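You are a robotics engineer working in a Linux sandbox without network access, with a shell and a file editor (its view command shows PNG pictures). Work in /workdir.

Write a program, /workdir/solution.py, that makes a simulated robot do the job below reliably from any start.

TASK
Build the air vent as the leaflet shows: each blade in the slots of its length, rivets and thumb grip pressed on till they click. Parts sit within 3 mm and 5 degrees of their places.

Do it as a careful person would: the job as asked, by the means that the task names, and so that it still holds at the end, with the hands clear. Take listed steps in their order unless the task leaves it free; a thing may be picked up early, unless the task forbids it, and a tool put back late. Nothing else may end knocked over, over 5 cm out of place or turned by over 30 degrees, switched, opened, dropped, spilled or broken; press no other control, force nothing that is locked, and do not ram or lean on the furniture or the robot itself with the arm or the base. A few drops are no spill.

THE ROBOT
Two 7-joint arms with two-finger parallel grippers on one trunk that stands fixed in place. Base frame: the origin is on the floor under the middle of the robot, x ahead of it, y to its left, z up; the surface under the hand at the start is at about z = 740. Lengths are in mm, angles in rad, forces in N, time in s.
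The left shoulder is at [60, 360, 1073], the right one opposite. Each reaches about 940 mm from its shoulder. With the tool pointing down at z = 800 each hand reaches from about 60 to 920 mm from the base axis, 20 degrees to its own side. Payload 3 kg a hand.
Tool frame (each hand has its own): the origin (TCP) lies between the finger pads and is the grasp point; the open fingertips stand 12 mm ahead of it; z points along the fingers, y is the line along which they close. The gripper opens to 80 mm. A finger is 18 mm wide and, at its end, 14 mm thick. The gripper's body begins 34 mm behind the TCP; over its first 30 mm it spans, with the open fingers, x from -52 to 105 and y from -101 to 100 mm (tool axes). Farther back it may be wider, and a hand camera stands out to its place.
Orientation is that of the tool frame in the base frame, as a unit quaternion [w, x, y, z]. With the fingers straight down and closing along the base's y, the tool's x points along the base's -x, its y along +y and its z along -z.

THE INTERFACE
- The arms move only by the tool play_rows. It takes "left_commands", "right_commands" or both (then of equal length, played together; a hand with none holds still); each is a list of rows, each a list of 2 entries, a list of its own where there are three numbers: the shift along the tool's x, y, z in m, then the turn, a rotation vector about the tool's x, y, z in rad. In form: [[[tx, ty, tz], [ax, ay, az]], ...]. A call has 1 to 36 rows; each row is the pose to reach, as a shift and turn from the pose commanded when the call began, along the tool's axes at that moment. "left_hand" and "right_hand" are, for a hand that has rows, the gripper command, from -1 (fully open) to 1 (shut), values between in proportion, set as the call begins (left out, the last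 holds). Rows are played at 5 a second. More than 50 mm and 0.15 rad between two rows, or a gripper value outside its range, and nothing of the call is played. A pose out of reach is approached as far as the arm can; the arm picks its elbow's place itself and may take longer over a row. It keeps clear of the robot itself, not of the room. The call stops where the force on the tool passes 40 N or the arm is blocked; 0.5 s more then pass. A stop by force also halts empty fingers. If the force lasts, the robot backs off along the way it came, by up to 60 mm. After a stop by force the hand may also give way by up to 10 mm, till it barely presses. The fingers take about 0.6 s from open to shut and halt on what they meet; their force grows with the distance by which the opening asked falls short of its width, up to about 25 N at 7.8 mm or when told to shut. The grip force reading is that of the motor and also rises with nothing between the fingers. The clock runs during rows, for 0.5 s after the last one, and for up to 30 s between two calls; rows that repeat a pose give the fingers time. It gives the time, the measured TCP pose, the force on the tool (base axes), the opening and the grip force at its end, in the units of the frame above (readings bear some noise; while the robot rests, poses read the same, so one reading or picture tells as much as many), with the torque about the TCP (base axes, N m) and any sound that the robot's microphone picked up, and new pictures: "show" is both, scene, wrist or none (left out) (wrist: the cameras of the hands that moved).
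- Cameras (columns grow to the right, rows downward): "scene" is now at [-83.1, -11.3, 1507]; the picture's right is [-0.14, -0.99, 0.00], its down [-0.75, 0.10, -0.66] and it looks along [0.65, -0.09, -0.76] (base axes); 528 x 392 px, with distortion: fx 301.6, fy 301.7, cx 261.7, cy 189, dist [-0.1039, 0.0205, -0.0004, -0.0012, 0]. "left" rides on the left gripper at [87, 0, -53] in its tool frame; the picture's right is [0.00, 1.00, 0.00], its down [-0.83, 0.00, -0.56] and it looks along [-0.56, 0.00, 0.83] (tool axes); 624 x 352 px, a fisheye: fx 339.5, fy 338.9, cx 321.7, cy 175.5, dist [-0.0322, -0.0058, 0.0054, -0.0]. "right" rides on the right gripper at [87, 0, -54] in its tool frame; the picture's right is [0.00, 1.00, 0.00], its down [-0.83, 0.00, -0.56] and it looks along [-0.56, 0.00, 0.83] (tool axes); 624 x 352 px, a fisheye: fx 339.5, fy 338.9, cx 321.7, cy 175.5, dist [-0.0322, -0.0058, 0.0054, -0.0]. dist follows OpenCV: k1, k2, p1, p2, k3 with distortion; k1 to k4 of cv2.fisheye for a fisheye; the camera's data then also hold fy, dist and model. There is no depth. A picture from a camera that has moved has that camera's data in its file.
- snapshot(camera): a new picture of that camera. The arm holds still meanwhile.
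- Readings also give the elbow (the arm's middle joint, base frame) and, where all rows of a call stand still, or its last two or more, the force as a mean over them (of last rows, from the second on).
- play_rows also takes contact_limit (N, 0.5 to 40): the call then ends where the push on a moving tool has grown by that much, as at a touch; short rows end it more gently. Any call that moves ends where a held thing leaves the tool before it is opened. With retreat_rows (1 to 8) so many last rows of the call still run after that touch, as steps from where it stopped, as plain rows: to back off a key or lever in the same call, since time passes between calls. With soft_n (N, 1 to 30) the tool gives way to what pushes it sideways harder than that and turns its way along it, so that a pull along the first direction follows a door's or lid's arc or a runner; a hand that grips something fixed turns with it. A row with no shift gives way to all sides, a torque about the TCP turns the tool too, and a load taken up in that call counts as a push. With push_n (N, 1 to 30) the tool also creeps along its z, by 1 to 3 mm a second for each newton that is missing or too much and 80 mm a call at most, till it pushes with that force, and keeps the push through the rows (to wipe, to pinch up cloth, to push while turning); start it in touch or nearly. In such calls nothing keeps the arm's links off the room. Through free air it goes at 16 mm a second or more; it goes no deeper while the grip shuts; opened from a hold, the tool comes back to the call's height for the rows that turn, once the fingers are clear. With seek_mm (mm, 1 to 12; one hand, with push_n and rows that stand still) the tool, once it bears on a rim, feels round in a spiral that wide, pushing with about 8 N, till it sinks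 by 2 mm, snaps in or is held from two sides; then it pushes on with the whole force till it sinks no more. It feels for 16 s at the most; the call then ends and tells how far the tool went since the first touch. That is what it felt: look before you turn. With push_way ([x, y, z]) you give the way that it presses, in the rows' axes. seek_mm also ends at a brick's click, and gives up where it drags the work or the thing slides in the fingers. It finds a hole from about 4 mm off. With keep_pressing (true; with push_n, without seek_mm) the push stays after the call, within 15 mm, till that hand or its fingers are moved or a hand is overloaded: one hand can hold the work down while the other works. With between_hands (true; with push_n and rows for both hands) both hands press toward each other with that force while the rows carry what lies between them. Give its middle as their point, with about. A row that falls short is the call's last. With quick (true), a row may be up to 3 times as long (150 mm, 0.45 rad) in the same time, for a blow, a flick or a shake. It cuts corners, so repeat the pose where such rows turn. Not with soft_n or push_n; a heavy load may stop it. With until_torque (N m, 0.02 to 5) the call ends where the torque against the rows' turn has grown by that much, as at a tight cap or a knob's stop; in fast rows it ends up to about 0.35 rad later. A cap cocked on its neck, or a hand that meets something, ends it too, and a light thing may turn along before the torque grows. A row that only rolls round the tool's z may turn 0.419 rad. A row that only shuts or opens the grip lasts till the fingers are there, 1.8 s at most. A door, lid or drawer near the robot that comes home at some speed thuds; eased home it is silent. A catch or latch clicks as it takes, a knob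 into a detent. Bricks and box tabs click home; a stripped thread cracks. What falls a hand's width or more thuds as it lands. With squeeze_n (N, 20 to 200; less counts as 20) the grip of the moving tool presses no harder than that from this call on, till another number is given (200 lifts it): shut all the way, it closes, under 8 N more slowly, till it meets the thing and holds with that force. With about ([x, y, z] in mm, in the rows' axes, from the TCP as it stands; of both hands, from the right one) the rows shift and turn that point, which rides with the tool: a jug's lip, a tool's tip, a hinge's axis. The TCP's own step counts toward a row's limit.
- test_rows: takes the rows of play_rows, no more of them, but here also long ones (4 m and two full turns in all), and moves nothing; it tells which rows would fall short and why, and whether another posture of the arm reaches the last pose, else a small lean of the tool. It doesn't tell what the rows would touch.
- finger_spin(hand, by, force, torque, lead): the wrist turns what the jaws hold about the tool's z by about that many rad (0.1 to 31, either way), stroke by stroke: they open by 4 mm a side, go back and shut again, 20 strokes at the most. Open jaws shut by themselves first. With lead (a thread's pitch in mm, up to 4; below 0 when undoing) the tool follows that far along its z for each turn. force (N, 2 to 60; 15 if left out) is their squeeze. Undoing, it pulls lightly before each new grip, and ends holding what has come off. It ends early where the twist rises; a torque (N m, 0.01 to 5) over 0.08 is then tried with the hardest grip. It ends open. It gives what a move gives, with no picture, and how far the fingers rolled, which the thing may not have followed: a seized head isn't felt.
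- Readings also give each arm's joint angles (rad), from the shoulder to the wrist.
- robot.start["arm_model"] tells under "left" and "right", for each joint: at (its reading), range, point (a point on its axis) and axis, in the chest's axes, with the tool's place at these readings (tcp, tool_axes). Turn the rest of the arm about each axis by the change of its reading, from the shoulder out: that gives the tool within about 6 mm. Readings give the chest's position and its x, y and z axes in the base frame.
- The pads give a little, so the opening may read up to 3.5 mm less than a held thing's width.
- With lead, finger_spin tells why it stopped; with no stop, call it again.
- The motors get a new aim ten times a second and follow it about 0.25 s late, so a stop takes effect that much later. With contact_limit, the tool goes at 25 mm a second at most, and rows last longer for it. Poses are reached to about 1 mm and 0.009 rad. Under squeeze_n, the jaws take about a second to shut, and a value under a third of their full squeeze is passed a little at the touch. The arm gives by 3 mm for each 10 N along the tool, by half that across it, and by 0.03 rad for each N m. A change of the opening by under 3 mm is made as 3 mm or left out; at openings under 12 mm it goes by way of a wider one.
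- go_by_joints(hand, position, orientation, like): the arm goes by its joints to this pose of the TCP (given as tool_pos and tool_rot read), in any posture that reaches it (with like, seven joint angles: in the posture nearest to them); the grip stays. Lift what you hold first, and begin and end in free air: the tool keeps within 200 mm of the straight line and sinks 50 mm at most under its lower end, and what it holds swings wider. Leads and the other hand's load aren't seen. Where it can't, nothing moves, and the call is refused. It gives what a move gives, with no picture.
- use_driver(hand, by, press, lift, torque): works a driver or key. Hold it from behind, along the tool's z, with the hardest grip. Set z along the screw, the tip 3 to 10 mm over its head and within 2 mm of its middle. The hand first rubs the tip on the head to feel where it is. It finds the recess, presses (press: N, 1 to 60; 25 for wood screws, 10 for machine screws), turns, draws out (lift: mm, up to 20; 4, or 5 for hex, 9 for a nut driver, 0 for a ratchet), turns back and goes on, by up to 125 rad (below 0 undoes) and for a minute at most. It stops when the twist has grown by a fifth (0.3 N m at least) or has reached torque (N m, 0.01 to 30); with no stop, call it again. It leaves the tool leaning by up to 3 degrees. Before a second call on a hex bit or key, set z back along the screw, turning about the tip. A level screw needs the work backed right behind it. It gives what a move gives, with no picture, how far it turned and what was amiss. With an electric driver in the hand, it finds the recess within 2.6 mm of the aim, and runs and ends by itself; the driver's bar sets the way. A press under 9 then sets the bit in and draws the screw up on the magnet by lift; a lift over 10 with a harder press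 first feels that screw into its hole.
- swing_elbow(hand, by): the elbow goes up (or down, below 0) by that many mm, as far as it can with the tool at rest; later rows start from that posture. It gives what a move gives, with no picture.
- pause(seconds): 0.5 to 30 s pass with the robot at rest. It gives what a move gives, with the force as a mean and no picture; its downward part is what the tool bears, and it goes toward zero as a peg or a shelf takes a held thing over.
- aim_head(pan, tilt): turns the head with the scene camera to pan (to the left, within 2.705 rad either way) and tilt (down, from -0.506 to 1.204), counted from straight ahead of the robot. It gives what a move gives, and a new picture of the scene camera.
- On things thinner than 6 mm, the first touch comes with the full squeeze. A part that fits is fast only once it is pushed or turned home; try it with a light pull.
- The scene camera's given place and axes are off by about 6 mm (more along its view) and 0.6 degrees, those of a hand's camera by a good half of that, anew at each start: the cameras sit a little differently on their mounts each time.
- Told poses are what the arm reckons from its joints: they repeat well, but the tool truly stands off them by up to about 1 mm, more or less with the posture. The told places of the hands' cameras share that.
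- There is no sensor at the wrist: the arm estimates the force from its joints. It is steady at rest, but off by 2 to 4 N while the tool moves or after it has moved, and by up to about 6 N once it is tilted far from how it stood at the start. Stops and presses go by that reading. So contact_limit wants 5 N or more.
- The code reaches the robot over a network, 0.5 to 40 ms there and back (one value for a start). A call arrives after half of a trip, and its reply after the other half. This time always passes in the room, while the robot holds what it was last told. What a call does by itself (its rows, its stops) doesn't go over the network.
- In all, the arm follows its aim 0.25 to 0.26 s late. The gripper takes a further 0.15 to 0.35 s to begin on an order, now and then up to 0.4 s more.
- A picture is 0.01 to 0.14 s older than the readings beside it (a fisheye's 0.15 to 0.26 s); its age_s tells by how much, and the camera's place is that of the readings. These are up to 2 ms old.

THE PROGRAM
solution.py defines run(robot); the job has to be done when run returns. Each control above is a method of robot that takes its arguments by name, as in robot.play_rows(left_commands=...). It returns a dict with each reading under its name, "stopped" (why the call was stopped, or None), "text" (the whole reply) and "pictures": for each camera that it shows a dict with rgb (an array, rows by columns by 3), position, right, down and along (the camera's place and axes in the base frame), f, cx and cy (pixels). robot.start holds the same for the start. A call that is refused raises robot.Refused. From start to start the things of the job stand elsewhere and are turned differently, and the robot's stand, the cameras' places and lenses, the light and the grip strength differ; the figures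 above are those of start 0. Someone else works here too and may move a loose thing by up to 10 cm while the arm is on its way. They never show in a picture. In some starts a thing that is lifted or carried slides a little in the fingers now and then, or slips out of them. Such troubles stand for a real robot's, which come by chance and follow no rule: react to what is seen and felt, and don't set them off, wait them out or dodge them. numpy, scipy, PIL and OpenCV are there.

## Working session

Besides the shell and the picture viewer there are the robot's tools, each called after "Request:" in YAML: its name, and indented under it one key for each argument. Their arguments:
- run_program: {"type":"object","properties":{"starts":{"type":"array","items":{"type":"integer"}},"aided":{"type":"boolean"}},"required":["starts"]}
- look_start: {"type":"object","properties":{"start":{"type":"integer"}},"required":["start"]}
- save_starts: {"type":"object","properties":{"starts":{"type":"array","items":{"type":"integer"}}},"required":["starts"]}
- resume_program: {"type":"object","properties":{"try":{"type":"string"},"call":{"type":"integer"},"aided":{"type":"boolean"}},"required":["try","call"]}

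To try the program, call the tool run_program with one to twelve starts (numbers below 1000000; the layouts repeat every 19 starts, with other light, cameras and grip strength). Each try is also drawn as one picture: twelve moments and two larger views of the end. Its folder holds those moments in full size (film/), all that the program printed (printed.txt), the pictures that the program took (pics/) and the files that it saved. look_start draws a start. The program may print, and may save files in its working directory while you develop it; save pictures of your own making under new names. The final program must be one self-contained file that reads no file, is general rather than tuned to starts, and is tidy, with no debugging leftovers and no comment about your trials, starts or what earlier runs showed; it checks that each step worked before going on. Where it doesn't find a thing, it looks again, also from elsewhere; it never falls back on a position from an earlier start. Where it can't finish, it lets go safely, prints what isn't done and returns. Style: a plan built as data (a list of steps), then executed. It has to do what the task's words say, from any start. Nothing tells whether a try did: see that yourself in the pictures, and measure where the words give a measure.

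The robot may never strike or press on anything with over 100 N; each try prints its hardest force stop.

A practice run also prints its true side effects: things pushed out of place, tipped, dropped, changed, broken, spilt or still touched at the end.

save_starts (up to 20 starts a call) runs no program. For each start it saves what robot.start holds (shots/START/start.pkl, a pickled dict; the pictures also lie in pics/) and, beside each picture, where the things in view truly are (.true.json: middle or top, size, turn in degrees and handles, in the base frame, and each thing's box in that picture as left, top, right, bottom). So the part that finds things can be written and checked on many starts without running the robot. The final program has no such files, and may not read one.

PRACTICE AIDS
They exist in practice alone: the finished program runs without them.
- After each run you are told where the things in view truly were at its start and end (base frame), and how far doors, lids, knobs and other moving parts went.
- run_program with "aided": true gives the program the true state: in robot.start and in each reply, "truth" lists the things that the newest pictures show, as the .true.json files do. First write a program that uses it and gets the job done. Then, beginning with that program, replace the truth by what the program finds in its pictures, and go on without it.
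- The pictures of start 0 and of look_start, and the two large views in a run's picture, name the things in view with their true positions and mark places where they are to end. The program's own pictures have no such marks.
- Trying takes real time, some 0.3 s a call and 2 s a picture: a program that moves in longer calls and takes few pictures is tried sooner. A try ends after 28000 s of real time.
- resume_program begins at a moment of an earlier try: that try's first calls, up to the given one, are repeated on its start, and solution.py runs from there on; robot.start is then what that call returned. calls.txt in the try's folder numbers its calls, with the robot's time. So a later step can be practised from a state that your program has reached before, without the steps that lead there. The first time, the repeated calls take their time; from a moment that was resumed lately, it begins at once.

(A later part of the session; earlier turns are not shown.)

```bash
cd /workdir && cat dev/src/35_kinds* dev/src/50_hand* dev/src/60_bench*
```

```text
# ---------------------------------------------------------------- the things

@dataclass(eq=False)
class Grasp:
    """A tool pose in a thing's frame, the thing's width there, and how much wider the fingers open for it."""
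    tool: np.ndarray
    width: float
    spare: float
    cost: float = 0.0


@dataclass(eq=False)
class Kind:
    """A sort of thing: x runs along it and z points up once it is built in.

    rests are the ways that it can lie on the table, the usual one first; twins turn it into itself.
    """
    name: str
    colour: str
    blocks: Blocks
    outline: Outline
    rests: list
    grasps: list = field(default_factory=list)
    twins: list = field(default_factory=lambda: [np.eye(4), HALF_TURN])

    @property
    def size(self):
        return float(np.abs(self.blocks.corners()).max())

    @property
    def slender(self):
        return self.size > 5 * np.abs(self.blocks.corners()[..., 1:]).max()


@dataclass(eq=False)
class Thing:
    """local is its pose on its base: another thing, a hand, or None for the table. sure: it was seen from close by."""
    kind: Kind
    local: np.ndarray
    base: object = None
    sure: bool = False
    clicked: bool = False

    @property
    def pose(self):
        return self.local if self.base is None else self.base.pose @ self.local

    @property
    def blocks(self):
        return self.kind.blocks.at(self.pose)

    def put(self, place, base):
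        self.local, self.base = place if base is None else inverse(base.pose) @ place, base


TAPER = 0.2
SLOT_ROWS = (60, 40, 20, 0, -20, -40, -60)
RACK_ROWS = (-78, -52, -26, 0, 26, 52, 78)
ON_SIDE, UPSIDE_DOWN, HALF_TURN = turn(X, np.pi / 2), turn(X, np.pi), turn(Z, np.pi)
TILTS = (0, -0.2, 0.2, -0.42, 0.42)
STEEP_TILTS = (*TILTS, -0.62, 0.62, -0.8, 0.8)


def resting(height, tip=np.eye(4)):
    return shift(z=TABLE + height) @ tip


def oblong(x, y):
    return np.array([(x, -y), (x, y), (-x, y), (-x, -y)], float)


def mirrored(half):
    """A closed profile from its right half, listed from the bottom up."""
    return np.array([*half, *((-x, y) for x, y in reversed(half))], float)


def column(radius, low, high):
    across, wide = radius * np.cos(np.pi / 8), radius * np.sin(np.pi / 8)
    slab = Blocks.of(((-across, -wide, low), (across, wide, high)))
    return Blocks.join([slab.at(turn(Z, k * np.pi / 4)) for k in range(4)])


def pinches(faces, width, bite, spare, offsets=(0,), tilts=TILTS, cost=0.0):
    """Grasps that reach bite deep past a face (a pose with z out of it and y across it); the first offset is best."""
    return [Grasp(face @ tool_pose((offset, 0, 4 + 8.4 * np.cos(tilt) + 5.5 * abs(np.sin(tilt)) - bite), 0, tilt),
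                  width, spare, cost + abs(offset - offsets[0]) / 50 + 2 * abs(tilt))
            for face in faces for offset in offsets for tilt in tilts]


def both_ways(face):
    return [face, face @ HALF_TURN]


def blade_length(row):
    return round(161 + 2 * TAPER * row)


def on_side_bar(side, y, z=0.0):
    """A pose on the middle line of one of the frame's two slotted bars, with x along the bar."""
    return flat(side * (81 + TAPER * y), y, z, np.arctan2(1, side * TAPER))


def frame_kind():
    def trapezium(x, y):
        return mirrored([(x - TAPER * y, -y), (x + TAPER * y, y)])

    slots = [(x + TAPER * row, row + y) for row in SLOT_ROWS[::-1]
             for x, y in ((71.54, -2.3), (81.1, -2.3), (81.1, 2.3), (72.46, 2.3))]
    opening = mirrored([(72 - 76 * TAPER, -76), *slots, (72 + 76 * TAPER, 76)])[::-1]
    outline = Outline.join([Outline.rim(opening, 0, bright=True, trim=1.5, step=2.5),
                            Outline.rim(trapezium(90.2, 83.1), 0, bright=True, trim=3, step=3),
                            Outline.rim(trapezium(96.3, 89.4), -12.2, bright=True, trim=3, step=3),
                            *(Outline.hole(*on_side_bar(s, y)[:2, 3], 0, 2.87) for s in (-1, 1) for y in (-74, 74))])
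    bar = Blocks.of(((-83, -8.8, -14), (83, 8.8, 0)), ((-88, -15, -14), (88, 15, -12.3)))
    ends = Blocks.of(((-105, 76, -14), (105, 83, 0)), ((-73, -83, -14), (73, -76, 0)))
    pins = [Blocks.of(((-2, -2, 0), (2, 2, 6))).at(on_side_bar(s, y)) for s in (-1, 1) for y in (-30, 30)]
    blocks = Blocks.join([bar.at(on_side_bar(-1, 0)), bar.at(on_side_bar(1, 0)), ends, *pins])
    grasps = [*pinches([*both_ways(shift(y=79.5)), *both_ways(shift(y=-79.5))], 7, 8, 8, tilts=(0,)),
              *pinches([*both_ways(on_side_bar(-1, 10)), *both_ways(on_side_bar(1, 10))], 17.8, 8, 8, tilts=(0,))]
    return Kind('frame', 'pale', blocks, outline, [resting(14)], grasps, [np.eye(4)])


def blade_kind(row):
    silver = row == 0
    end = blade_length(row) / 2
    body = end - 11
    nub = [(17.5, 10), (17.5, 13), (13.5, 13), (13.5, 10)] if silver else []
    profile = mirrored([(body - 1.2, -10), (body, -8.8), (body, -5.5), (end, -5.5), (end, 1.5), (body, 1.5), (body, 8.8),
                        (body - 1.2, 10), *nub])
    boxes = [((-body, -2, -10), (body, 2, 10)), ((-end, -2, -5.5), (end, 2, 1.5))]
    boxes += [((s * 13.5, -2, 10), (s * 17.5, 2, 13)) for s in (-1, 1) if silver]
    grasps = [*pinches([shift(z=10)], 4, 7.3, 8, (min(68 - end, 0), 20, 35 - end, end - 35)),
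              *pinches(both_ways(ON_SIDE @ shift(z=2)), 20, 3.2, 10, (-42, 42), (0, -0.2), cost=1)]
    outline = Outline.prism(profile, -2, 2, step=1.5).at(ON_SIDE)
    across = np.abs(outline.along[:, 1]) > 0.5
    outline = Outline.join([outline.only(across), outline.only(~across).bevelled(0.6)])
    return Kind(f'{"silver" if silver else "black"} {blade_length(row)} mm blade', 'pale' if silver else 'black',
                Blocks.of(*boxes), outline, [resting(2, ON_SIDE), resting(10)], grasps)


def rail_kind():
    holes = [Outline.hole(x, 0, up * 4.5, 3.0, up) for x in (-75.5, -30.6, 30.6, 75.5) for up in (-1, 1)]
    grasps = [*pinches([shift(z=4.5)], 16, 4.3, 10, (0, -25, 25, -50, 50)),
              *pinches([ON_SIDE @ shift(z=8)], 9, 8, 10, (-45, 45), (0, -0.2), cost=1)]
    return Kind('keeper rail', 'pale', Blocks.of(((-83, -8, -4.5), (83, 8, 4.5))),
                Outline.join([Outline.prism(oblong(83, 8), -4.5, 4.5), *holes]), [resting(4.5), resting(8, ON_SIDE)],
                grasps, [np.eye(4), HALF_TURN, UPSIDE_DOWN, UPSIDE_DOWN @ HALF_TURN])


def rivet_kind():
    profile = [(0, -19), (1.3, -19), (2.7, -16.6), (2.7, -5), (6.5, -5), (6.5, 3.4), (5.1, 5), (0, 5)]
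    grasps = [*pinches([shift(z=5)], 13, 7.8, 8),
              *pinches(both_ways(shift(z=-15.3) @ turn(Y, np.pi / 2) @ shift(z=2.7)), 5.4, 7.5, 12, tilts=(0,)),
              *pinches([shift(z=-15.3) @ turn(Y, np.pi / 2) @ shift(z=2.7) @ HALF_TURN], 5.4, 7.5, 12, (-2,), (-0.3, 0.3)),
              *pinches(both_ways(turn(Y, np.pi / 2) @ shift(z=6.5)), 13, 11.3, 10, tilts=STEEP_TILTS, cost=0.5),
              *pinches(both_ways(shift(z=-7) @ ON_SIDE @ shift(z=6.5)), 24, 11.3, 10, tilts=STEEP_TILTS, cost=1),
              *pinches([shift(z=-7) @ ON_SIDE @ shift(z=6.5)], 24, 11.3, 10, (-5, 5), (0,), cost=1.5),
              *pinches([UPSIDE_DOWN @ shift(z=19)], 5.4, 11, 10, tilts=(0,))]
    return Kind('rivet', 'pale', Blocks.join([column(6.5, -5, 5), column(2.7, -18, -5)]), Outline.lathe(profile),
                [resting(6.5, ON_SIDE), resting(5, UPSIDE_DOWN)], grasps, [turn(Z, k * np.pi / 12) for k in range(24)])


def grip_kind():
    profile = mirrored([(2.2, -1), (2.2, -7), (3.2, -8), (6.5, -8), (6.5, 6.8)])
    sides = Outline.prism(profile, -13, 13, step=1).at(turn(Z, np.pi / 2) @ ON_SIDE)
    outline = Outline.join([sides.only(sides.points[:, 2] < 6.7), Outline.bevel(13, 6.5, 8, 1.2)])
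    blocks = Blocks.of(((-13, -6.5, -1), (13, 6.5, 6.8)), ((-11.8, -5.3, 6.8), (11.8, 5.3, 8)),
                       *(((-13, s * 2.4, -8), (13, s * 6.5, -1)) for s in (-1, 1)))
    across = turn(Z, np.pi / 2)
    grasps = [*pinches([shift(z=8)], 13, 7.3, 8),
              *pinches(both_ways(ON_SIDE @ shift(z=6.5) @ across), 26, 10, 12, tilts=STEEP_TILTS),
              *pinches(both_ways(ON_SIDE @ shift(z=6.5)), 16, 10, 10, tilts=STEEP_TILTS, cost=0.5),
              *pinches([UPSIDE_DOWN @ shift(z=8) @ across], 26, 10, 12, tilts=(0,)),
              *pinches(both_ways(turn(Y, np.pi / 2) @ shift(z=13)), 13, 10, 10, tilts=(0,), cost=1)]
    rests = [resting(6.5, ON_SIDE), resting(8), resting(8, UPSIDE_DOWN), resting(13, turn(Y, np.pi / 2))]
    return Kind('thumb grip', 'red', blocks, outline, rests, grasps)


def rack_kind():
    combs = [((s * 39, -88, 8), (s * 51, 88, 16)) for s in (-1, 1)]
    return Kind('blade rack', 'wood', Blocks.of(((-60, -93, 0), (60, 93, 8)), *combs),
                Outline.prism(oblong(60, 93), 0, 8), [resting(0)])


def stand_kind():
    return Kind('rivet stand', 'wood', Blocks.of(((-72, -20, 0), (72, 20, 20))), Outline.prism(oblong(72, 20), 0, 20),
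                [resting(0)])


def leaflet_kind():
    lean = turn(Y, -np.pi / 3)
    sheet = Outline.rim(oblong(149.7, 208.2) + (149.7, 0), 0, bright=True, step=5, trim=5).at(lean)
    blocks = Blocks.join([Blocks.of(((0, -210, -8), (302, 210, 0))).at(lean),
                          Blocks.of(((0, -212, -9), (185, 212, -2)))])
    return Kind('leaflet', 'pale', blocks, sheet, [resting(8.8)])


FRAME, RAIL, RIVET, GRIP = frame_kind(), rail_kind(), rivet_kind(), grip_kind()
RACK, STAND, LEAFLET = rack_kind(), stand_kind(), leaflet_kind()
BLADES = {row: blade_kind(row) for row in SLOT_ROWS}


# ---------------------------------------------------------------- the hands

STILL = [[0.0, 0.0, 0.0], [0.0, 0.0, 0.0]]
WIDE_OPEN = 80.0
GIVE = 0.4


class Hand:
    """One arm with its gripper and camera. aim is the pose last asked for; load and grasp tell what it holds."""

    def __init__(self, robot, side):
        start = robot.start
        self.robot, self.side = robot, side
        self.arm = Arm(start['arm_model'][side], pose(start['chest position'], np.array(start['chest axes']).T))
        self.load = self.grasp = None
        self.clicked = False
        self.bound_for, self.setbacks = None, []
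        self.note(start)
        self.aim = self.pose
        self.told_mount = inverse(self.pose) @ self.told_camera(start['pictures'][side])
        self.mount = Guess(self.told_mount, (3, 3, 3, 0.005, 0.005, 0.005))

    @staticmethod
    def told_camera(picture):
        return pose(picture['position'], squared_up(np.array([picture[way] for way in ('right', 'down', 'along')]).T))

    def note(self, reply):
        w, x, y, z = reply[f'{self.side}_tool_rot']
        self.pose = pose(reply[f'{self.side}_tool_pos'], Rotation.from_quat([x, y, z, w]).as_matrix())
        self.joints = np.array(reply[f'{self.side}_joint angles'])
        self.opening = reply[f'{self.side}_width']
        self.force = np.array(reply[f'{self.side}_ft_force'])
        self.stopped = reply['stopped']
        self.clicked |= any(sound in (reply.get('heard') or '') for sound in ('snap', 'click'))

    def grips(self, width):
        """Whether the shut fingers stand as they do on a thing of that width."""
        return max(1.0, width - 4) < self.opening < width + 1.5

    def check_load(self):
        if self.load and not self.grips(self.grasp.width):
            self.aim = self.pose
            raise Trouble(f'the {self.load.kind.name} is no longer held')

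    def strain(self, joints):
        """A cost for postures that are far from the easy one, or like those in which something went wrong."""
        return (0.03 * np.abs(joints - EASY_POSTURE).sum(axis=1) + np.maximum(np.abs(joints[:, 4]) - 1.5, 0)
                + sum(1.5 * (np.abs(joints - setback).max(axis=1) < 0.3) for setback in self.setbacks))

    def blocks(self):
        """The hand with what it holds, in the tool's frame."""
        blocks = hand_blocks(self.opening)
        return Blocks.join([blocks, self.load.kind.blocks.at(self.load.local)]) if self.load else blocks

    def links(self):
        links = self.arm.links(self.joints[None])
        return Blocks(links.poses[0], links.halves, links.radii)

    def body(self):
        """The whole arm as it stands."""
        return Blocks.join([self.blocks().at(self.pose), self.links()])

    def play(self, poses, **options):
        """Goes through the poses; tells whether it got to the end."""
        for first in range(0, len(poses), 36):
            batch = poses[first:first + 36]
            steps = [step_between(self.aim, goal) for goal in batch]
            rows = [[(step[:3] / 1000).tolist(), step[3:].tolist()] for step in steps]
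            self.note(self.robot.play_rows(**{f'{self.side}_commands': rows}, **options))
            self.check_load()
            distance, angle = apart(self.pose, batch[-1])
            if self.stopped or distance > 14 or angle > 0.1:
                on_line = "row's line" in (self.stopped or '')
                self.aim = nearest_on(self.aim, batch[-1], self.pose) if on_line else self.pose
                return False
            self.aim = batch[-1]
        return True

    def move(self, goal, speed=40):
        if not self.play(between(self.aim, goal, speed / 5, 0.06)):
            raise Trouble(f'the {self.side} hand was stopped: {self.stopped or "out of reach"}')

    def feel(self, goal, speed=4.0, limit=6):
        """Creeps toward the goal; tells whether it met something on the way."""
        return not self.play(between(self.aim, goal, speed / 5, speed / 500), contact_limit=limit)

    def creep(self, goal, speed=10.0):
        """Goes to the goal gently, where nothing should be in the way; a touch counts once it is felt twice."""
        if self.feel(goal, speed) and self.feel(goal, min(speed, 5), 8):
            raise Trouble(f'the {self.side} hand met something unforeseen')

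    def push(self, force, rows=1, **options):
        """Pushes straight down with that force."""
        self.note(self.robot.play_rows(**{f'{self.side}_commands': [STILL] * rows}, push_n=force,
                                       push_way=(-self.pose[2, :3]).tolist(), **options))
        self.aim = self.pose
        self.check_load()

    def press(self):
        """Pushes down, harder each time, till something clicks, and eases off."""
        for force in (16, 24, 30):
            if not self.clicked:
                self.push(force, rows=8)
                self.aim = lifted(self.pose, -GIVE * max(self.force[2], 0))
        self.swing(self.pose, self.joints)

    def fingers(self, opening):
        command = float(np.clip(1 - 2 * opening / WIDE_OPEN, -1, 1))
        self.note(self.robot.play_rows(**{f'{self.side}_commands': [STILL], f'{self.side}_hand': command}))
        if self.stopped:
            self.aim = self.pose

    def wait(self, seconds):
        self.note(self.robot.pause(seconds=seconds))

    def swing(self, goal, joints):
        """Goes to the goal by a straight way of the joints, in pieces that the arm takes."""
        tools = self.arm.chain(np.linspace(self.joints, joints, int(np.abs(joints - self.joints).max() / 0.06) + 2))[0]
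        places = tools[:, :3, 3]
        if (self.load and np.abs(joints - self.joints).max() > 2.2 or bulge(places) > 150
                or places[:, 2].min() < places[[0, -1], 2].min() - 35):
            halfway = (self.joints + joints) / 2
            self.swing(self.arm.chain(halfway[None])[0][0], halfway)
            return self.swing(goal, joints)
        x, y, z, w = Rotation.from_matrix(goal[:3, :3]).as_quat().tolist()
        try:
            self.note(self.robot.go_by_joints(hand=self.side, position=goal[:3, 3].tolist(), orientation=[w, x, y, z],
                                              like=joints.tolist()))
            self.aim = self.pose if self.stopped else goal
            arrived = not self.stopped
        except self.robot.Refused:
            stops = [self.aim, *tools[1:-1], goal]
            arrived = self.play([step for a, b in itertools.pairwise(stops) for step in between(a, b, 25, 0.12)])
        self.check_load()
        if not arrived:
            raise Trouble(f'the {self.side} hand was stopped: {self.stopped or "out of reach"}')

    def look(self, others):
        """A view from where the hand stands, once it is at rest; others are the blocks of the other arm."""
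        self.wait(0.8)
        picture = self.robot.snapshot(camera=self.side)['pictures'][self.side]
        tool = self.told_camera(picture) @ inverse(self.told_mount)
        return View(picture, tool, self.mount, Blocks.join([finger_blocks(self.opening).grown(0.7).at(tool), *others]))


# ---------------------------------------------------------------- the bench

TRAVEL_GAP = 14.0
HOVER = 45.0


def walls(back, left):
    return Blocks.of(((-200, -1500, TABLE - 60), (1500, 1500, TABLE)), ((back, -1500, TABLE), (back + 99, 1500, 1900)),
                     ((150, left, TABLE), (1500, left + 99, 1900)))


class Bench:
    """What is known of the table and the things on it, and the arms' ways among them."""

    def __init__(self, robot):
        self.hands = [Hand(robot, side) for side in ('left', 'right')]
        self.room = walls(1500, 1500)
        self.ends = (np.array([160, -1100]), np.array([1300, 900]))
        self.clutter = []
        self.things = []

    def other(self, hand):
        return self.hands[1 - self.hands.index(hand)]

    @property
    def free_hands(self):
        return [hand for hand in self.hands if not hand.load]

    def all(self, kind):
        return [thing for thing in self.things if thing.kind is kind]

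    @property
    def frame(self):
        return self.all(FRAME)[0]

    def family(self, thing):
        """The thing and what rides on it."""
        return [thing, *(child for child in self.things if child.base is thing)]

    def lying(self, leave=()):
        """The blocks of everything on the table."""
        return [*self.clutter, *(thing.blocks.grown(4 if thing.kind is LEAFLET else 0) for thing in self.things
                                 if thing not in leave and thing.base not in self.hands)]

    def obstacles(self, leave=()):
        return Blocks.join([self.room, *self.lying(leave)])

    def gaps(self, hand, joints, tools, more=()):
        """How clear the arm is of the things, the other arm and more blocks in these postures."""
        moving = Blocks.join([hand.blocks().at(tools), hand.arm.links(joints)])
        return moving.gap(Blocks.join([self.obstacles(), self.other(hand).body().grown(3), *more]))

    def way_is_clear(self, hand, start, end):
        """Whether the straight way of the joints is clear; near its ends it may be as close to things as they are."""
        shares = np.linspace(0, 1, int(np.abs(end - start).max() / 0.03) + 3)
        joints = start + shares[:, None] * (end - start)
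        tools = hand.arm.chain(joints)[0]
        if bulge(tools[:, :3, 3]) > 200:
            return False
        gaps = self.gaps(hand, joints, tools)
        needed = np.minimum(gaps[0] - 1 + 40 * shares, gaps[-1] - 1 + 40 * (1 - shares))
        return bool(gaps[-1] > 2 and np.all(gaps >= np.minimum(TRAVEL_GAP, needed)))

    def route(self, hand, goal, joints):
        """Stops (pose, joints) on a clear way to the goal."""
        if self.way_is_clear(hand, hand.joints, joints):
            return [(goal, joints)]
        if self.gaps(hand, joints[None], goal[None])[0] < 2:
            return None
        inward = [np.r_[unit(hand.arm.shoulder[:2] - end[:2, 3]), 0] for end in (hand.pose, goal)]
        stops = np.array([*(lifted(pose(way * back) @ end, up) for end, way in zip((hand.pose, goal), inward)
                            for up, back in ((35, 0), (20, 90), (100, 60), (200, 130), (300, 0))),
                          *(tool_pose((x, y * hand.arm.shoulder[1], z), 0)
                            for x, y, z in ((450, 0.5, 880), (480, 0.7, 1020), (520, 0.2, 980))), self.parking(hand)])
        postures, room = hand.arm.solve(stops)
        nearby, reached = hand.arm.follow(stops[:10], np.repeat([hand.joints, joints], 5, axis=0), rounds=12)
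        nodes = [(hand.pose, hand.joints), *zip(stops[room > 0], postures[room > 0]),
                 *zip(stops[:10][reached], nearby[reached]), (goal, joints)]
        queue, visited = [(0.0, (0,))], set()
        while queue:
            length, path = heapq.heappop(queue)
            last = path[-1]
            if last in visited or len(path) > 1 and not self.way_is_clear(hand, nodes[path[-2]][1], nodes[last][1]):
                continue
            if last == len(nodes) - 1:
                return [nodes[k] for k in path[1:]]
            visited.add(last)
            for k, (_, posture) in enumerate(nodes):
                heapq.heappush(queue, (length + 0.2 + np.linalg.norm((posture - nodes[last][1])[:6]), (*path, k)))
        return None

    def travel(self, hand, goal, joints=None, patient=True):
        """Takes the hand to the goal; if patient, the other arm first gets out of the way where it has to."""
        if joints is None:
            (joints,), (room,) = hand.arm.solve([goal])
            if room < 0:
                raise Trouble(f'a pose is out of reach of the {hand.side} arm')
        hand.bound_for = joints
        stops = self.route(hand, goal, joints)
        if stops is None and patient and not self.other(hand).load:
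            self.park(self.other(hand), patient=False)
            stops = self.route(hand, goal, joints)
        if stops is None:
            raise Trouble(f'the {hand.side} arm has no clear way')
        for stop in stops:
            hand.swing(*stop)

    @staticmethod
    def parking(hand):
        return tool_pose((430, hand.arm.shoulder[1], 1220), 0)

    def parked(self, hand):
        return apart(hand.pose, self.parking(hand))[0] < 10

    def park(self, hand, patient=True):
        if not hand.load and not self.parked(hand):
            self.travel(hand, self.parking(hand), patient=patient)

    def approach(self, hand, tool, joints):
        """Takes the hand over the tool pose, with the other arm clear of the way down."""
        above = lifted(tool, HOVER)
        arm = Blocks.join([hand.blocks().at(above), hand.arm.links(joints[None])])
        if min(arm.at(shift(z=-down)).gap(self.other(hand).body()).min() for down in (0, HOVER)) < 25:
            self.park(self.other(hand))
        self.travel(hand, above, joints)
```

```bash
cd /workdir && cat dev/src/40_sight* dev/rec.py dev/build.sh dev/e0.py
```

```text
# ---------------------------------------------------------------- seeing

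FREE, FIRM = 1e3, 1e-4
TABLE_COLOUR = np.array([26, 42, 34], np.float32)
COLOURS = ('table', 'pale', 'wood', 'red', 'black')


def ramp(value, low, high):
    return np.clip((value - low) / (high - low), 0, 1)


class Guess:
    """A pose and how far it may be off: along and about the axes that it is given in."""

    def __init__(self, value, spread=(FIRM,) * 6):
        self.pose = self.prior = value
        self.spread = np.array(spread, float)

    def move(self, step):
        self.pose = pose(self.pose[:3, 3] + step[:3], Rotation.from_rotvec(step[3:]).as_matrix() @ self.pose[:3, :3])

    def offset(self):
        return np.r_[self.pose[:3, 3] - self.prior[:3, 3],
                     Rotation.from_matrix(self.pose[:3, :3] @ self.prior[:3, :3].T).as_rotvec()]


def placed(chain):
    return functools.reduce(np.matmul, (guess.pose for guess in chain), np.eye(4))


class View:
    """A picture of a hand's camera, with the tool pose that it was taken from and the blocks that ride in it."""

    def __init__(self, picture, tool, mount, screens):
        self.rgb = np.asarray(picture['rgb'])
        self.smooth = cv2.GaussianBlur(self.rgb.astype(np.float32), (0, 0), 0.65)
        self.focal = np.array([picture['f'], picture['fy']])
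        self.middle = np.array([picture['cx'], picture['cy']])
        self.bend = np.r_[1, picture['dist']][::-1]
        self.tool = Guess(tool, (0.4, 0.4, 0.4, 0.0015, 0.0015, 0.0015))
        self.chain = (self.tool, mount)
        self.screens = screens

    @property
    def camera(self):
        return placed(self.chain)

    def pixels(self, points):
        local = carry(inverse(self.camera), points)
        radius = np.hypot(local[..., 0], local[..., 1]) + 1e-9
        angle = np.minimum(np.arctan2(radius, local[..., 2]), 1.3)
        return local[..., :2] * (angle * np.polyval(self.bend, angle ** 2) / radius)[..., None] * self.focal + self.middle

    def holds(self, pixels, border=4):
        return np.all((pixels > border) & (pixels < np.array(self.rgb.shape[1::-1]) - 1 - border), axis=-1)

    def sample(self, image, pixels):
        grid = pixels.astype(np.float32).reshape(len(pixels), -1, 2)
        values = cv2.remap(image, grid, None, cv2.INTER_LINEAR, borderMode=cv2.BORDER_REPLICATE)
        return values.reshape(*pixels.shape[:-1], -1)

    def across(self, points, along, outward):
        """The pixels of edge points, and the edges' outward normals in the picture."""
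        pixels = self.pixels(points)
        normals = unit(self.pixels(points + 0.1 * along) - pixels)[..., ::-1] * (-1, 1)
        side = ((self.pixels(points + 0.1 * outward) - pixels) * normals).sum(axis=-1, keepdims=True)
        return pixels, np.where(side < 0, -normals, normals)

    def slopes(self):
        """The picture's gradients along columns and rows, as shares of its brightness."""
        soft = cv2.GaussianBlur(self.smooth, (0, 0), 0.9)
        level = soft.mean(axis=2, keepdims=True) + 20
        return [np.ascontiguousarray(np.gradient(soft, axis=axis) / level) for axis in (1, 0)]

    def colours(self):
        """How much each pixel looks like each of the COLOURS, judged against the green of the table."""
        r, g, b = self.smooth.transpose(2, 0, 1)
        green = (g > 1.25 * r) & (g > b) & (g < 110) & (g > 12)
        even = self.smooth * (TABLE_COLOUR / np.median(self.smooth[green], axis=0) if green.any() else 1)
        near = [cv2.resize(cv2.GaussianBlur(image.astype(np.float32)[::4, ::4], (0, 0), 7), green.shape[::-1])
                for image in (even[..., 1] * green / TABLE_COLOUR[1], green)]
        r, g, b = even.transpose(2, 0, 1) * (near[1] + 0.02) / (near[0] + 0.02) + 1
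        warmth, greenness = (r - b) / (r + b), (g - r) / (g + r)
        return np.stack([ramp(greenness, 0.03, 0.09) * ramp(g, 110, 85) * ramp(g, 16, 24) * ramp(g - b, -8, -2),
                         ramp(np.minimum(r, b), 46, 70) * ramp(np.abs(warmth), 0.24, 0.16),
                         ramp(warmth, 0.14, 0.28) * ramp(r / g, 1.8, 1.55) * ramp(r, 22, 36),
                         ramp(r / g, 1.5, 1.8) * ramp(r, 22, 40),
                         np.maximum(ramp(g, 32, 22), ramp(greenness, 0.13, 0.06) * ramp(g, 80, 60)) * ramp(warmth, 0.3, 0.2)],
                        axis=-1).astype(np.float32)


class Sighting:
    """An outline in a view; chain places it, blocks are its own body and screens the other things in the way."""

    def __init__(self, view, outline, chain, blocks=None, screens=()):
        self.view, self.outline, self.chain, self.blocks, self.screens = view, outline, chain, blocks, list(screens)
        self.shown = self.found = self.marks = self.normals = self.strong = None

    def showing(self, own=True):
        """The part of the outline that the camera should see."""
        here, eye = placed(self.chain), self.view.camera[:3, 3]
        outline = self.outline.only(self.view.holds(self.view.pixels(carry(here, self.outline.points))))
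        if own:
            outline = outline.only(outline.turned_to(carry(inverse(here), eye)))
        for screens in self.screens + ([self.blocks.grown(-0.45).at(here)] if own and self.blocks else []):
            outline = outline.only(~screens.hide(eye, carry(here, outline.points)))
        return outline

    def measure(self, reach):
        """Finds each point's edge in the picture, within reach pixels."""
        self.shown = self.showing()
        if not len(self.shown.points):
            self.found = self.strong = np.zeros(0, bool)
            self.marks = self.normals = np.zeros((0, 2))
            return
        outline = self.shown.at(placed(self.chain))
        pixels, self.normals = self.view.across(outline.points, outline.along, outline.outward())
        spots = np.arange(-reach - 1, reach + 1.01, 0.25)
        grid = pixels[:, None] + spots[:, None] * self.normals[:, None]
        sideways = self.normals[:, None, ::-1] * (-1, 1)
        colours = np.mean([self.view.sample(self.view.smooth, grid + k * sideways) for k in (-1.2, 0, 1.2)], axis=0)
        fall, spots = colours[:, :-4] - colours[:, 4:], spots[2:-2]
        steep = np.where(outline.bright[:, None], fall.mean(axis=2), np.sqrt((fall ** 2).mean(axis=2)))
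        share = steep / (colours[:, 2:-2].mean(axis=2) + 20)
        peaks = (steep[:, 1:-1] >= steep[:, :-2]) & (steep[:, 1:-1] > steep[:, 2:]) & (share[:, 1:-1] > 0.045)
        worth = peaks * np.tanh(share[:, 1:-1] / 0.15) * np.exp(-0.5 * (spots[1:-1] / reach) ** 2)
        best, rows = worth.argmax(axis=1) + 1, np.arange(len(pixels))
        before, top, after = (steep[rows, best + k] for k in (-1, 0, 1))
        spot = spots[best] + 0.25 * np.clip(0.5 * (before - after) / (before - 2 * top + after - 1e-9), -1, 1)
        self.found, self.marks = worth.max(axis=1) > 0, pixels + spot[:, None] * self.normals
        self.strong = ramp(share[rows, best], 0.03, 0.09)

    def misses(self):
        points = carry(placed(self.chain), self.shown.points[self.found])
        return ((self.view.pixels(points) - self.marks[self.found]) * self.normals[self.found]).sum(axis=1)

    def borne_out(self):
        """How many of the points lie on clear edges of the picture."""
        distance = np.linalg.norm(carry(placed(self.chain), self.shown.points[self.found]) - self.view.camera[:3, 3], axis=1)
        return (self.strong[self.found] * (np.abs(self.misses()) < 0.8 + 70 / distance)).sum()

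    def slopes(self, free):
        """How the misses change with each of the free guesses."""
        points = carry(placed(self.chain), self.shown.points[self.found])
        pixels = self.view.pixels(points)
        pull = np.stack([((self.view.pixels(points + 0.01 * axis) - pixels) * self.normals[self.found]).sum(axis=1)
                         for axis in (X, Y, Z)], axis=1) / 0.01
        slopes = np.zeros((len(points), len(free), 6))
        for sign, chain in ((1, self.chain), (-1, self.view.chain)):
            for k, guess in enumerate(chain):
                if guess in free:
                    axes, middle = placed(chain[:k])[:3, :3], placed(chain[:k + 1])[:3, 3]
                    slopes[:, free.index(guess)] += sign * np.hstack([pull @ axes, np.cross(points - middle, pull) @ axes])
        return slopes.reshape(len(points), 6 * len(free))

    def agreement(self, poses):
        """How well the picture's edges bear out each of these poses of the chain's last guess."""
        poses = placed(self.chain[:-1]) @ poses
        rolls = np.ptp(poses[:, :3, :3], axis=0).max() > 0.5
        outline = self.showing(own=not rolls)
        outline = outline.only(np.random.default_rng(0).permutation(len(outline.points))[:700 if rolls else 220])
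        if len(outline.points) < 8:
            return np.zeros(len(poses))
        scores = []
        for batch in np.array_split(poses, len(poses) // 500 + 1):
            axes, middles = batch[:, :3, :3], batch[:, None, :3, 3]
            pixels, normals = self.view.across(outline.points @ axes.swapaxes(1, 2) + middles,
                                               outline.along @ axes.swapaxes(1, 2), outline.outward() @ axes.swapaxes(1, 2))
            rise = sum(self.view.sample(slope, pixels) * normals[..., k, None] for k, slope in enumerate(self.view.slopes))
            share = np.where(outline.bright, -rise.mean(axis=2), np.sqrt((rise ** 2).mean(axis=2)))
            shows = outline.turned_to(((self.view.camera[:3, 3] - middles) @ axes)[:, 0]) if rolls else np.ones(share.shape)
            scores.append((np.tanh(share / 0.15) * shows * self.view.holds(pixels)).sum(axis=1) / (shows.sum(axis=1) + 5))
        return np.concatenate(scores)


def tally(sightings):
    """How many points of the outlines lie on edges of the pictures, and how many should."""
    return sum(s.borne_out() for s in sightings), sum(len(s.found) for s in sightings)


def support(sightings):
    """The share of the outlines that lies on edges of the pictures."""
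    borne_out, shown = tally(sightings)
    return borne_out / max(shown, 12)


def merit(sightings):
    """Points of the outlines that lie on edges of the pictures, less those that do not."""
    borne_out, shown = tally(sightings)
    return 2 * borne_out - shown


def fit(sightings, free, reaches=(3.5, 2.5, 1.5, 1.5)):
    """Moves the free guesses till the outlines lie on the pictures' edges."""
    trust = np.concatenate([guess.spread for guess in free]) ** -2.0
    for reach in reaches:
        for sighting in sightings:
            sighting.measure(reach)
        for _ in range(3):
            misses = np.concatenate([sighting.misses() for sighting in sightings])
            slopes = np.vstack([sighting.slopes(free) for sighting in sightings])
            weighted = slopes.T / (1 + (misses / (0.35 * reach)) ** 2)
            offsets = np.concatenate([guess.offset() for guess in free])
            steps = np.linalg.solve(weighted @ slopes + np.diag(trust), -weighted @ misses - trust * offsets)
            for guess, step in zip(free, steps.reshape(-1, 6)):
                guess.move(step)


def spots(reach, step):
    return np.arange(-np.floor(reach / step), np.floor(reach / step) + 1) * step


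def scan(sightings, guess, *ranges):
    """Moves the guess to the best of a grid of steps, with one range of values for each of its six ways."""
    steps = np.stack(np.meshgrid(*ranges, indexing='ij'), axis=-1).reshape(-1, 6).astype(float)
    poses = np.tile(guess.pose, (len(steps), 1, 1))
    poses[:, :3, 3] += steps[:, :3]
    poses[:, :3, :3] = Rotation.from_rotvec(steps[:, 3:]).as_matrix() @ guess.pose[:3, :3]
    scores = np.mean([sighting.agreement(poses) for sighting in sightings], axis=0)
    scores -= 0.004 * ((steps / (np.abs(steps).max(axis=0) + FIRM)) ** 2).sum(axis=1)
    guess.pose = poses[scores.argmax()]
    return scores.max()


def search(sightings, guess, *ranges):
    """Fits the guess where it is, unless a scan of the ranges finds a place that the pictures bear out far better."""
    start = guess.pose
    scan(sightings, guess, *ranges)
    guess.prior = found = guess.pose
    fit(sightings, [guess])
    there, guess.prior, guess.pose = tally(sightings), start, start
    fit(sightings, [guess])
    here = tally(sightings)
    if there[0] - here[0] > 0.12 * max(there[1], here[1]):
        guess.prior = guess.pose = found
        fit(sightings, [guess])
        guess.prior = guess.pose


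def fit_ends(sightings, guess, reach):
    """Moves the guess at a long thing lengthwise if its ends show clearly better somewhere else within reach."""
    ends = [Sighting(one.view, one.outline.only(np.abs(one.outline.along[:, 0]) < 0.5), one.chain, one.blocks, one.screens)
            for one in sightings]
    steps = spots(reach, 0.5)
    poses = guess.pose @ np.array([shift(x) for x in steps])
    scores = np.mean([end.agreement(poses) for end in ends], axis=0)
    if scores.max() > 1.3 * scores[np.abs(steps) < 1.6].max() + 0.04:
        guess.pose = guess.prior = poses[scores.argmax()]
        fit(sightings, [guess])


class Plan:
    """The table from above between two corners, pieced together from views; rows run along x."""

    def __init__(self, views, low, high, cell=2.5, screens=None):
        self.low, self.cell = np.array(low[:2], float), cell
        lines = [np.arange(a, b, cell) for a, b in zip(self.low, high)]
        self.points = np.stack(np.meshgrid(*lines, [TABLE + 7], indexing='ij'), axis=-1)[:, :, 0]
        best = np.zeros(self.points.shape[:2])
        self.colours = np.zeros((*best.shape, len(COLOURS)), np.float32)
        coarse = self.points[::2, ::2]
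        for view in views:
            eye, pixels = view.camera[:3, 3], view.pixels(self.points)
            blocks = Blocks.join([view.screens.grown(3), screens] if screens else [view.screens.grown(3)])
            hidden = np.float32(blocks.hide(eye, coarse.reshape(-1, 3))).reshape(coarse.shape[:2])
            merit = view.holds(pixels) * (cv2.resize(hidden, best.shape[::-1]) == 0) / np.linalg.norm(self.points - eye, axis=-1)
            self.colours[merit > best] = view.sample(view.colours, pixels)[merit > best]
            best = np.maximum(best, merit)
        self.open = best > 0

    def footprint(self, blocks, low, shape):
        image = np.zeros(shape, np.uint8)
        for corners in blocks.corners():
            cells = np.round((corners[:, 1::-1] - low[::-1]) / self.cell * 16).astype(np.int32)
            cv2.fillConvexPoly(image, cv2.convexHull(cells), 1, shift=4)
        return image > 0

    def cover(self, blocks):
        self.open &= ~self.footprint(blocks, self.low, self.open.shape)

    def layer(self, colour):
        return self.colours[..., COLOURS.index(colour)] * self.open

    def match(self, colour, inside, around, yaws):
        """The best place for a shape of that colour with none of it around: its score (up to 1) and pose."""
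        layer = self.layer(colour)
        if colour == 'wood':
            layer = cv2.morphologyEx(layer, cv2.MORPH_CLOSE, np.ones((round(18 / self.cell) | 1,) * 2))
        layer = np.where(self.open, layer, 0.1).astype(np.float32)
        half = int(np.linalg.norm(Blocks.join([inside, around]).corners()[..., :2], axis=-1).max() / self.cell) + 1
        best = (-1.0, np.eye(4))
        for yaw in yaws:
            core, near, ring = (self.footprint(blocks.at(turn(Z, yaw)), np.full(2, -half * self.cell), (2 * half + 1,) * 2)
                                for blocks in (inside, inside.grown(3), around))
            ring &= ~near
            scores = cv2.filter2D(layer, -1, np.float32(core / core.sum() - 1.5 * ring / ring.sum()),
                                  borderType=cv2.BORDER_CONSTANT)
            cell = np.unravel_index(scores.argmax(), scores.shape)
            best = max(best, (scores[cell], flat(*self.points[cell][:2], 0, yaw)), key=lambda entry: entry[0])
        return best

    def find(self, kind, rest):
        """The best place for such a thing that lies so."""
        blocks = kind.blocks.at(rest)
        yaws = np.linspace(0, 2 * np.pi, int(max(24, kind.size)), endpoint=False)
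        score, place = self.match(kind.colour, blocks, blocks.grown(9), yaws if kind in (FRAME, RIVET) else yaws[yaws < np.pi])
        return score, place @ rest

    def table_ends(self):
        """The low and high corner of what shows as table."""
        table = self.layer('table') > 0.5
        xs, ys = self.points[table.sum(axis=1) * self.cell > 90, 0, 0], self.points[0, table.sum(axis=0) * self.cell > 90, 1]
        return np.array([xs[0], ys[0]]), np.array([xs[-1], ys[-1]])

    def clutter(self, area=9000, height=45):
        """Blocks round the large patches that are neither table nor covered."""
        patches = cv2.morphologyEx(np.uint8(self.open & (self.layer('table') < 0.5)), cv2.MORPH_OPEN, np.ones((3, 3)))
        count, labels, stats, _ = cv2.connectedComponentsWithStats(patches)
        found = [self.points[labels == k] for k in range(1, count) if stats[k, cv2.CC_STAT_AREA] * self.cell ** 2 > area]
        return [Blocks.of(((*p.min(axis=0)[:2], TABLE), (*p.max(axis=0)[:2], TABLE + height), 4)) for p in found]




# ---- development wrapper
import pickle, time, sys, os, traceback, io, zlib, base64
np.set_printoptions(suppress=True, precision=2, linewidth=200)
class Rec:
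    def __init__(s, robot, n=0):
        s.r = robot; s.start = robot.start; s.Refused = robot.Refused; s.f = open('calls.pkl', 'wb'); s.n = n; s.last = s.read = robot.start; s.refused = 0; s.readn = n
        pickle.dump(('start', {}, s.slim(robot.start)), s.f)
    def slim(s, rep):
        rep = dict(rep)
        if rep.get('pictures'):
            rep['pictures'] = {k: {**p, 'rgb': cv2.imencode('.png', np.asarray(p['rgb']), [cv2.IMWRITE_PNG_COMPRESSION, 1])[1]} for k, p in rep['pictures'].items()}
        return rep
    def __getattr__(s, name):
        def call(**kw):
            s.n += 1
            try: rep = getattr(s.r, name)(**kw)
            except s.Refused as e:
                pickle.dump((name, kw, str(e)), s.f); s.f.flush(); log('REFUSED', name, e); s.refused += 1; raise
            pickle.dump((name, kw, s.slim(rep)), s.f); s.f.flush(); s.last = rep
            if 'left_width' in rep: s.read = rep; s.readn = s.n - s.refused
            more = extra(rep['text']) if name != 'snapshot' else []
            if more: log('>>', name, ' | '.join(m[:110] for m in more), [rep[h + '_ft_force'] for h in ('left', 'right')])
            return rep
        return call
def extra(text):
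    return [l for l in text.split('head pan, tilt')[-1].split('\n')[1:] if l.strip() and not l.startswith('stops so far')]
DEV = dict(robot=None, log=None, depth=0)
import builtins
def print(*a, **k):
    if 'file' in k: return builtins.print(*a, **k)
    log('PRINT', *a)
    if str(a[0]).startswith('Not'): builtins.print(' '.join(map(str, a))[:90])
def log(*a):
    print(DEV['robot'].n, ' ' * DEV['depth'], *a, file=DEV['log'], flush=True)
def brief(x):
    if isinstance(x, Thing): return x.kind.name + '@' + brief(x.pose)
    if isinstance(x, Hand): return x.side
    if isinstance(x, Fitting): return x.name
    if isinstance(x, Hold): return f'{x.hand.side} cost {x.cost:.1f} w{x.grasp.width} {brief(x.tool)} tilt {np.arccos(np.clip(-x.tool[2, 2], -1, 1)):.2f}'
    if isinstance(x, np.ndarray) and x.shape == (4, 4): return f'({x[0,3]:.1f},{x[1,3]:.1f},{x[2,3]:.1f} {np.degrees(heading(x[:3,0])):.1f})'
    if isinstance(x, (float, np.floating)): return f'{x:.2f}'
    if isinstance(x, (bool, np.bool_, int, str)): return str(x)
    return ''
def traced(cls, name, after=None):
    f = getattr(cls, name)
    def g(self, *a, **k):
        if not after: log(name, *[brief(x) for x in a])
        DEV['depth'] += 1
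        try: r = f(self, *a, **k)
        except Trouble as e:
            if not hasattr(e, 'told'): e.told = 1; log('TROUBLE in', name, e)
            raise
        finally: DEV['depth'] -= 1
        if after: log(name, after(self, r, *a, **k))
        return r
    setattr(cls, name, g)
SUP = []
def instrument():
    global support
    plain = support
    def support(s):
        v = plain(s); SUP.append(f'{v:.2f}/{sum(len(x.found) for x in s)}'); return v
    def sups():
        out = ' '.join(SUP); SUP.clear(); return out
    def slip(h): return (lambda d: np.r_[d[:3, 3], 1e3 * Rotation.from_matrix(h.load.local[:3, :3] @ h.grasp.tool[:3, :3]).as_rotvec()].round(1))(h.load.local - inverse(h.grasp.tool))
    for n in ('settle', 'drag', 'pick', 'hand_over', 'put_down', 'insert', 'slide', 'tamp', 'recover'): traced(Builder, n)
    traced(Eyes, 'locate')
    traced(Eyes, 'spot', lambda s, r, t, *a: f'{r} {brief(t)} {sups()}')
    traced(Eyes, 'calibrate', lambda s, r, h, v: f'{h.side} {sups()} {h.mount.offset() * [1, 1, 1, 1e3, 1e3, 1e3]}')
    traced(Eyes, 'gauge_load', lambda s, r, h, v: f'{brief(r)} slip {slip(h)} {sups()}')
    traced(Eyes, 'gauge_seat', lambda s, r, h, w, a, first: f'{brief(w)} {brief(r)} slip {slip(h)} {sups()}')
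    traced(Hand, 'press', lambda s, r: f'{s.clicked} {s.pose[:3, 3]} {s.force}')
    traced(Eyes, 'misfit', lambda s, r, p, seat, hs: f'{r:.2f} {(step_between(seat, p.local) * [1, 1, 1, 1e3, 1e3, 1e3]).round(1)} {sups()}')
    traced(Eyes, 'survey', lambda s, r: '; '.join(brief(t) for t in s.bench.things) + str(s.bench.ends))
    traced(Eyes, 'sort_blades', lambda s, r: str([t.kind.name.split()[1] for t in s.bench.things if 'mm' in t.kind.name]) + str(np.sort(s.scores, axis=1)[:, -2:].T).replace('\n', ''))
    traced(Builder, 'lower', lambda s, r, h, g, f: f'{(step_between(g, h.pose) * [1, 1, 1, 1e3, 1e3, 1e3]).round(1)} force {h.force} width {h.opening}')
    advance = Builder.advance
    def saving(self, f):
        r = DEV['robot']
        with open(f'state_{r.n:04d}.pkl', 'wb') as out: Saver(out).dump((self, FITTINGS.index(f)))
        with open('states.txt', 'a') as out: print(r.n, r.readn, mark(r.read), file=out)
        return advance(self, f)
    Builder.advance = saving
CLASSES = (Builder, Bench, Eyes, Hand, Arm, Thing, Guess, Blocks, Grasp)
def fixtures():
    kinds = [FRAME, RAIL, RIVET, GRIP, RACK, STAND, LEAFLET, *BLADES.values()]
    return {'robot': DEV['robot'], **{f'k{i}': k for i, k in enumerate(kinds)}, **{f'g{i}.{j}': g for i, k in enumerate(kinds) for j, g in enumerate(k.grasps)},
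            **{f'f{i}': f for i, f in enumerate(FITTINGS)}, **{c.__name__: c for c in CLASSES}}
class Saver(pickle.Pickler):
    def __init__(s, f): super().__init__(f); s.ids = {id(v): k for k, v in fixtures().items()}
    def persistent_id(s, o): return s.ids.get(id(o))
class Loader(pickle.Unpickler):
    def persistent_load(s, k): return fixtures()[k]
def mark(rep): return str([rep.get(k) for k in ('left_tool_pos', 'right_tool_pos', 'left_joint angles', 'right_joint angles')]).replace(' ', '')
RESUME = None
plain_run = run
def run(robot):
    global Builder, PLAN
    DEV['log'] = open('log.txt', 'w'); DEV['robot'] = robot = Rec(robot, RESUME[2] if RESUME else 0); instrument(); t0 = time.time()
    log('BEGIN', RESUME and RESUME[:3], mark(robot.start))
    try:
        if RESUME:
            builder, k = Loader(io.BytesIO(zlib.decompress(base64.b64decode(RESUME[3])))).load()
            PLAN = PLAN[3 + k:]; plain = Builder; Builder = lambda r: builder; Builder.__dict__.update(finish=plain.finish, recover=plain.recover)
        plain_run(robot)
    except Exception:
        log(traceback.format_exc()); raise
    finally:
        log('END real', round(time.time() - t0), 'cpu', round(time.process_time()), 'sim', robot.last.get('time_s'))
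#!/bin/bash
# usage: build.sh [experiment file [run state]]
cd /workdir
if [ -n "$1" ]; then cat dev/src/*.py dev/rec.py "$1" > solution.py; else cat dev/src/*.py > solution.py; fi
if [ -n "$2" ]; then python3 - "$2" "$3" >> solution.py <<'P'
import sys,zlib,base64
run,n=sys.argv[1],int(sys.argv[2]); m=[int(l.split()[1]) for l in open(f'runs/{run}/states.txt') if int(l.split()[0])==n][0]
print(f'\nRESUME = ({run!r}, {n}, {m}, {base64.b64encode(zlib.compress(open(f"runs/{run}/state_{n:04d}.pkl","rb").read()))!r})'); print('resume at call',m,file=sys.stderr)
P
fi
cat dev/src/*.py > dev/lib.py
python3 -m py_compile solution.py && wc -l solution.py
```

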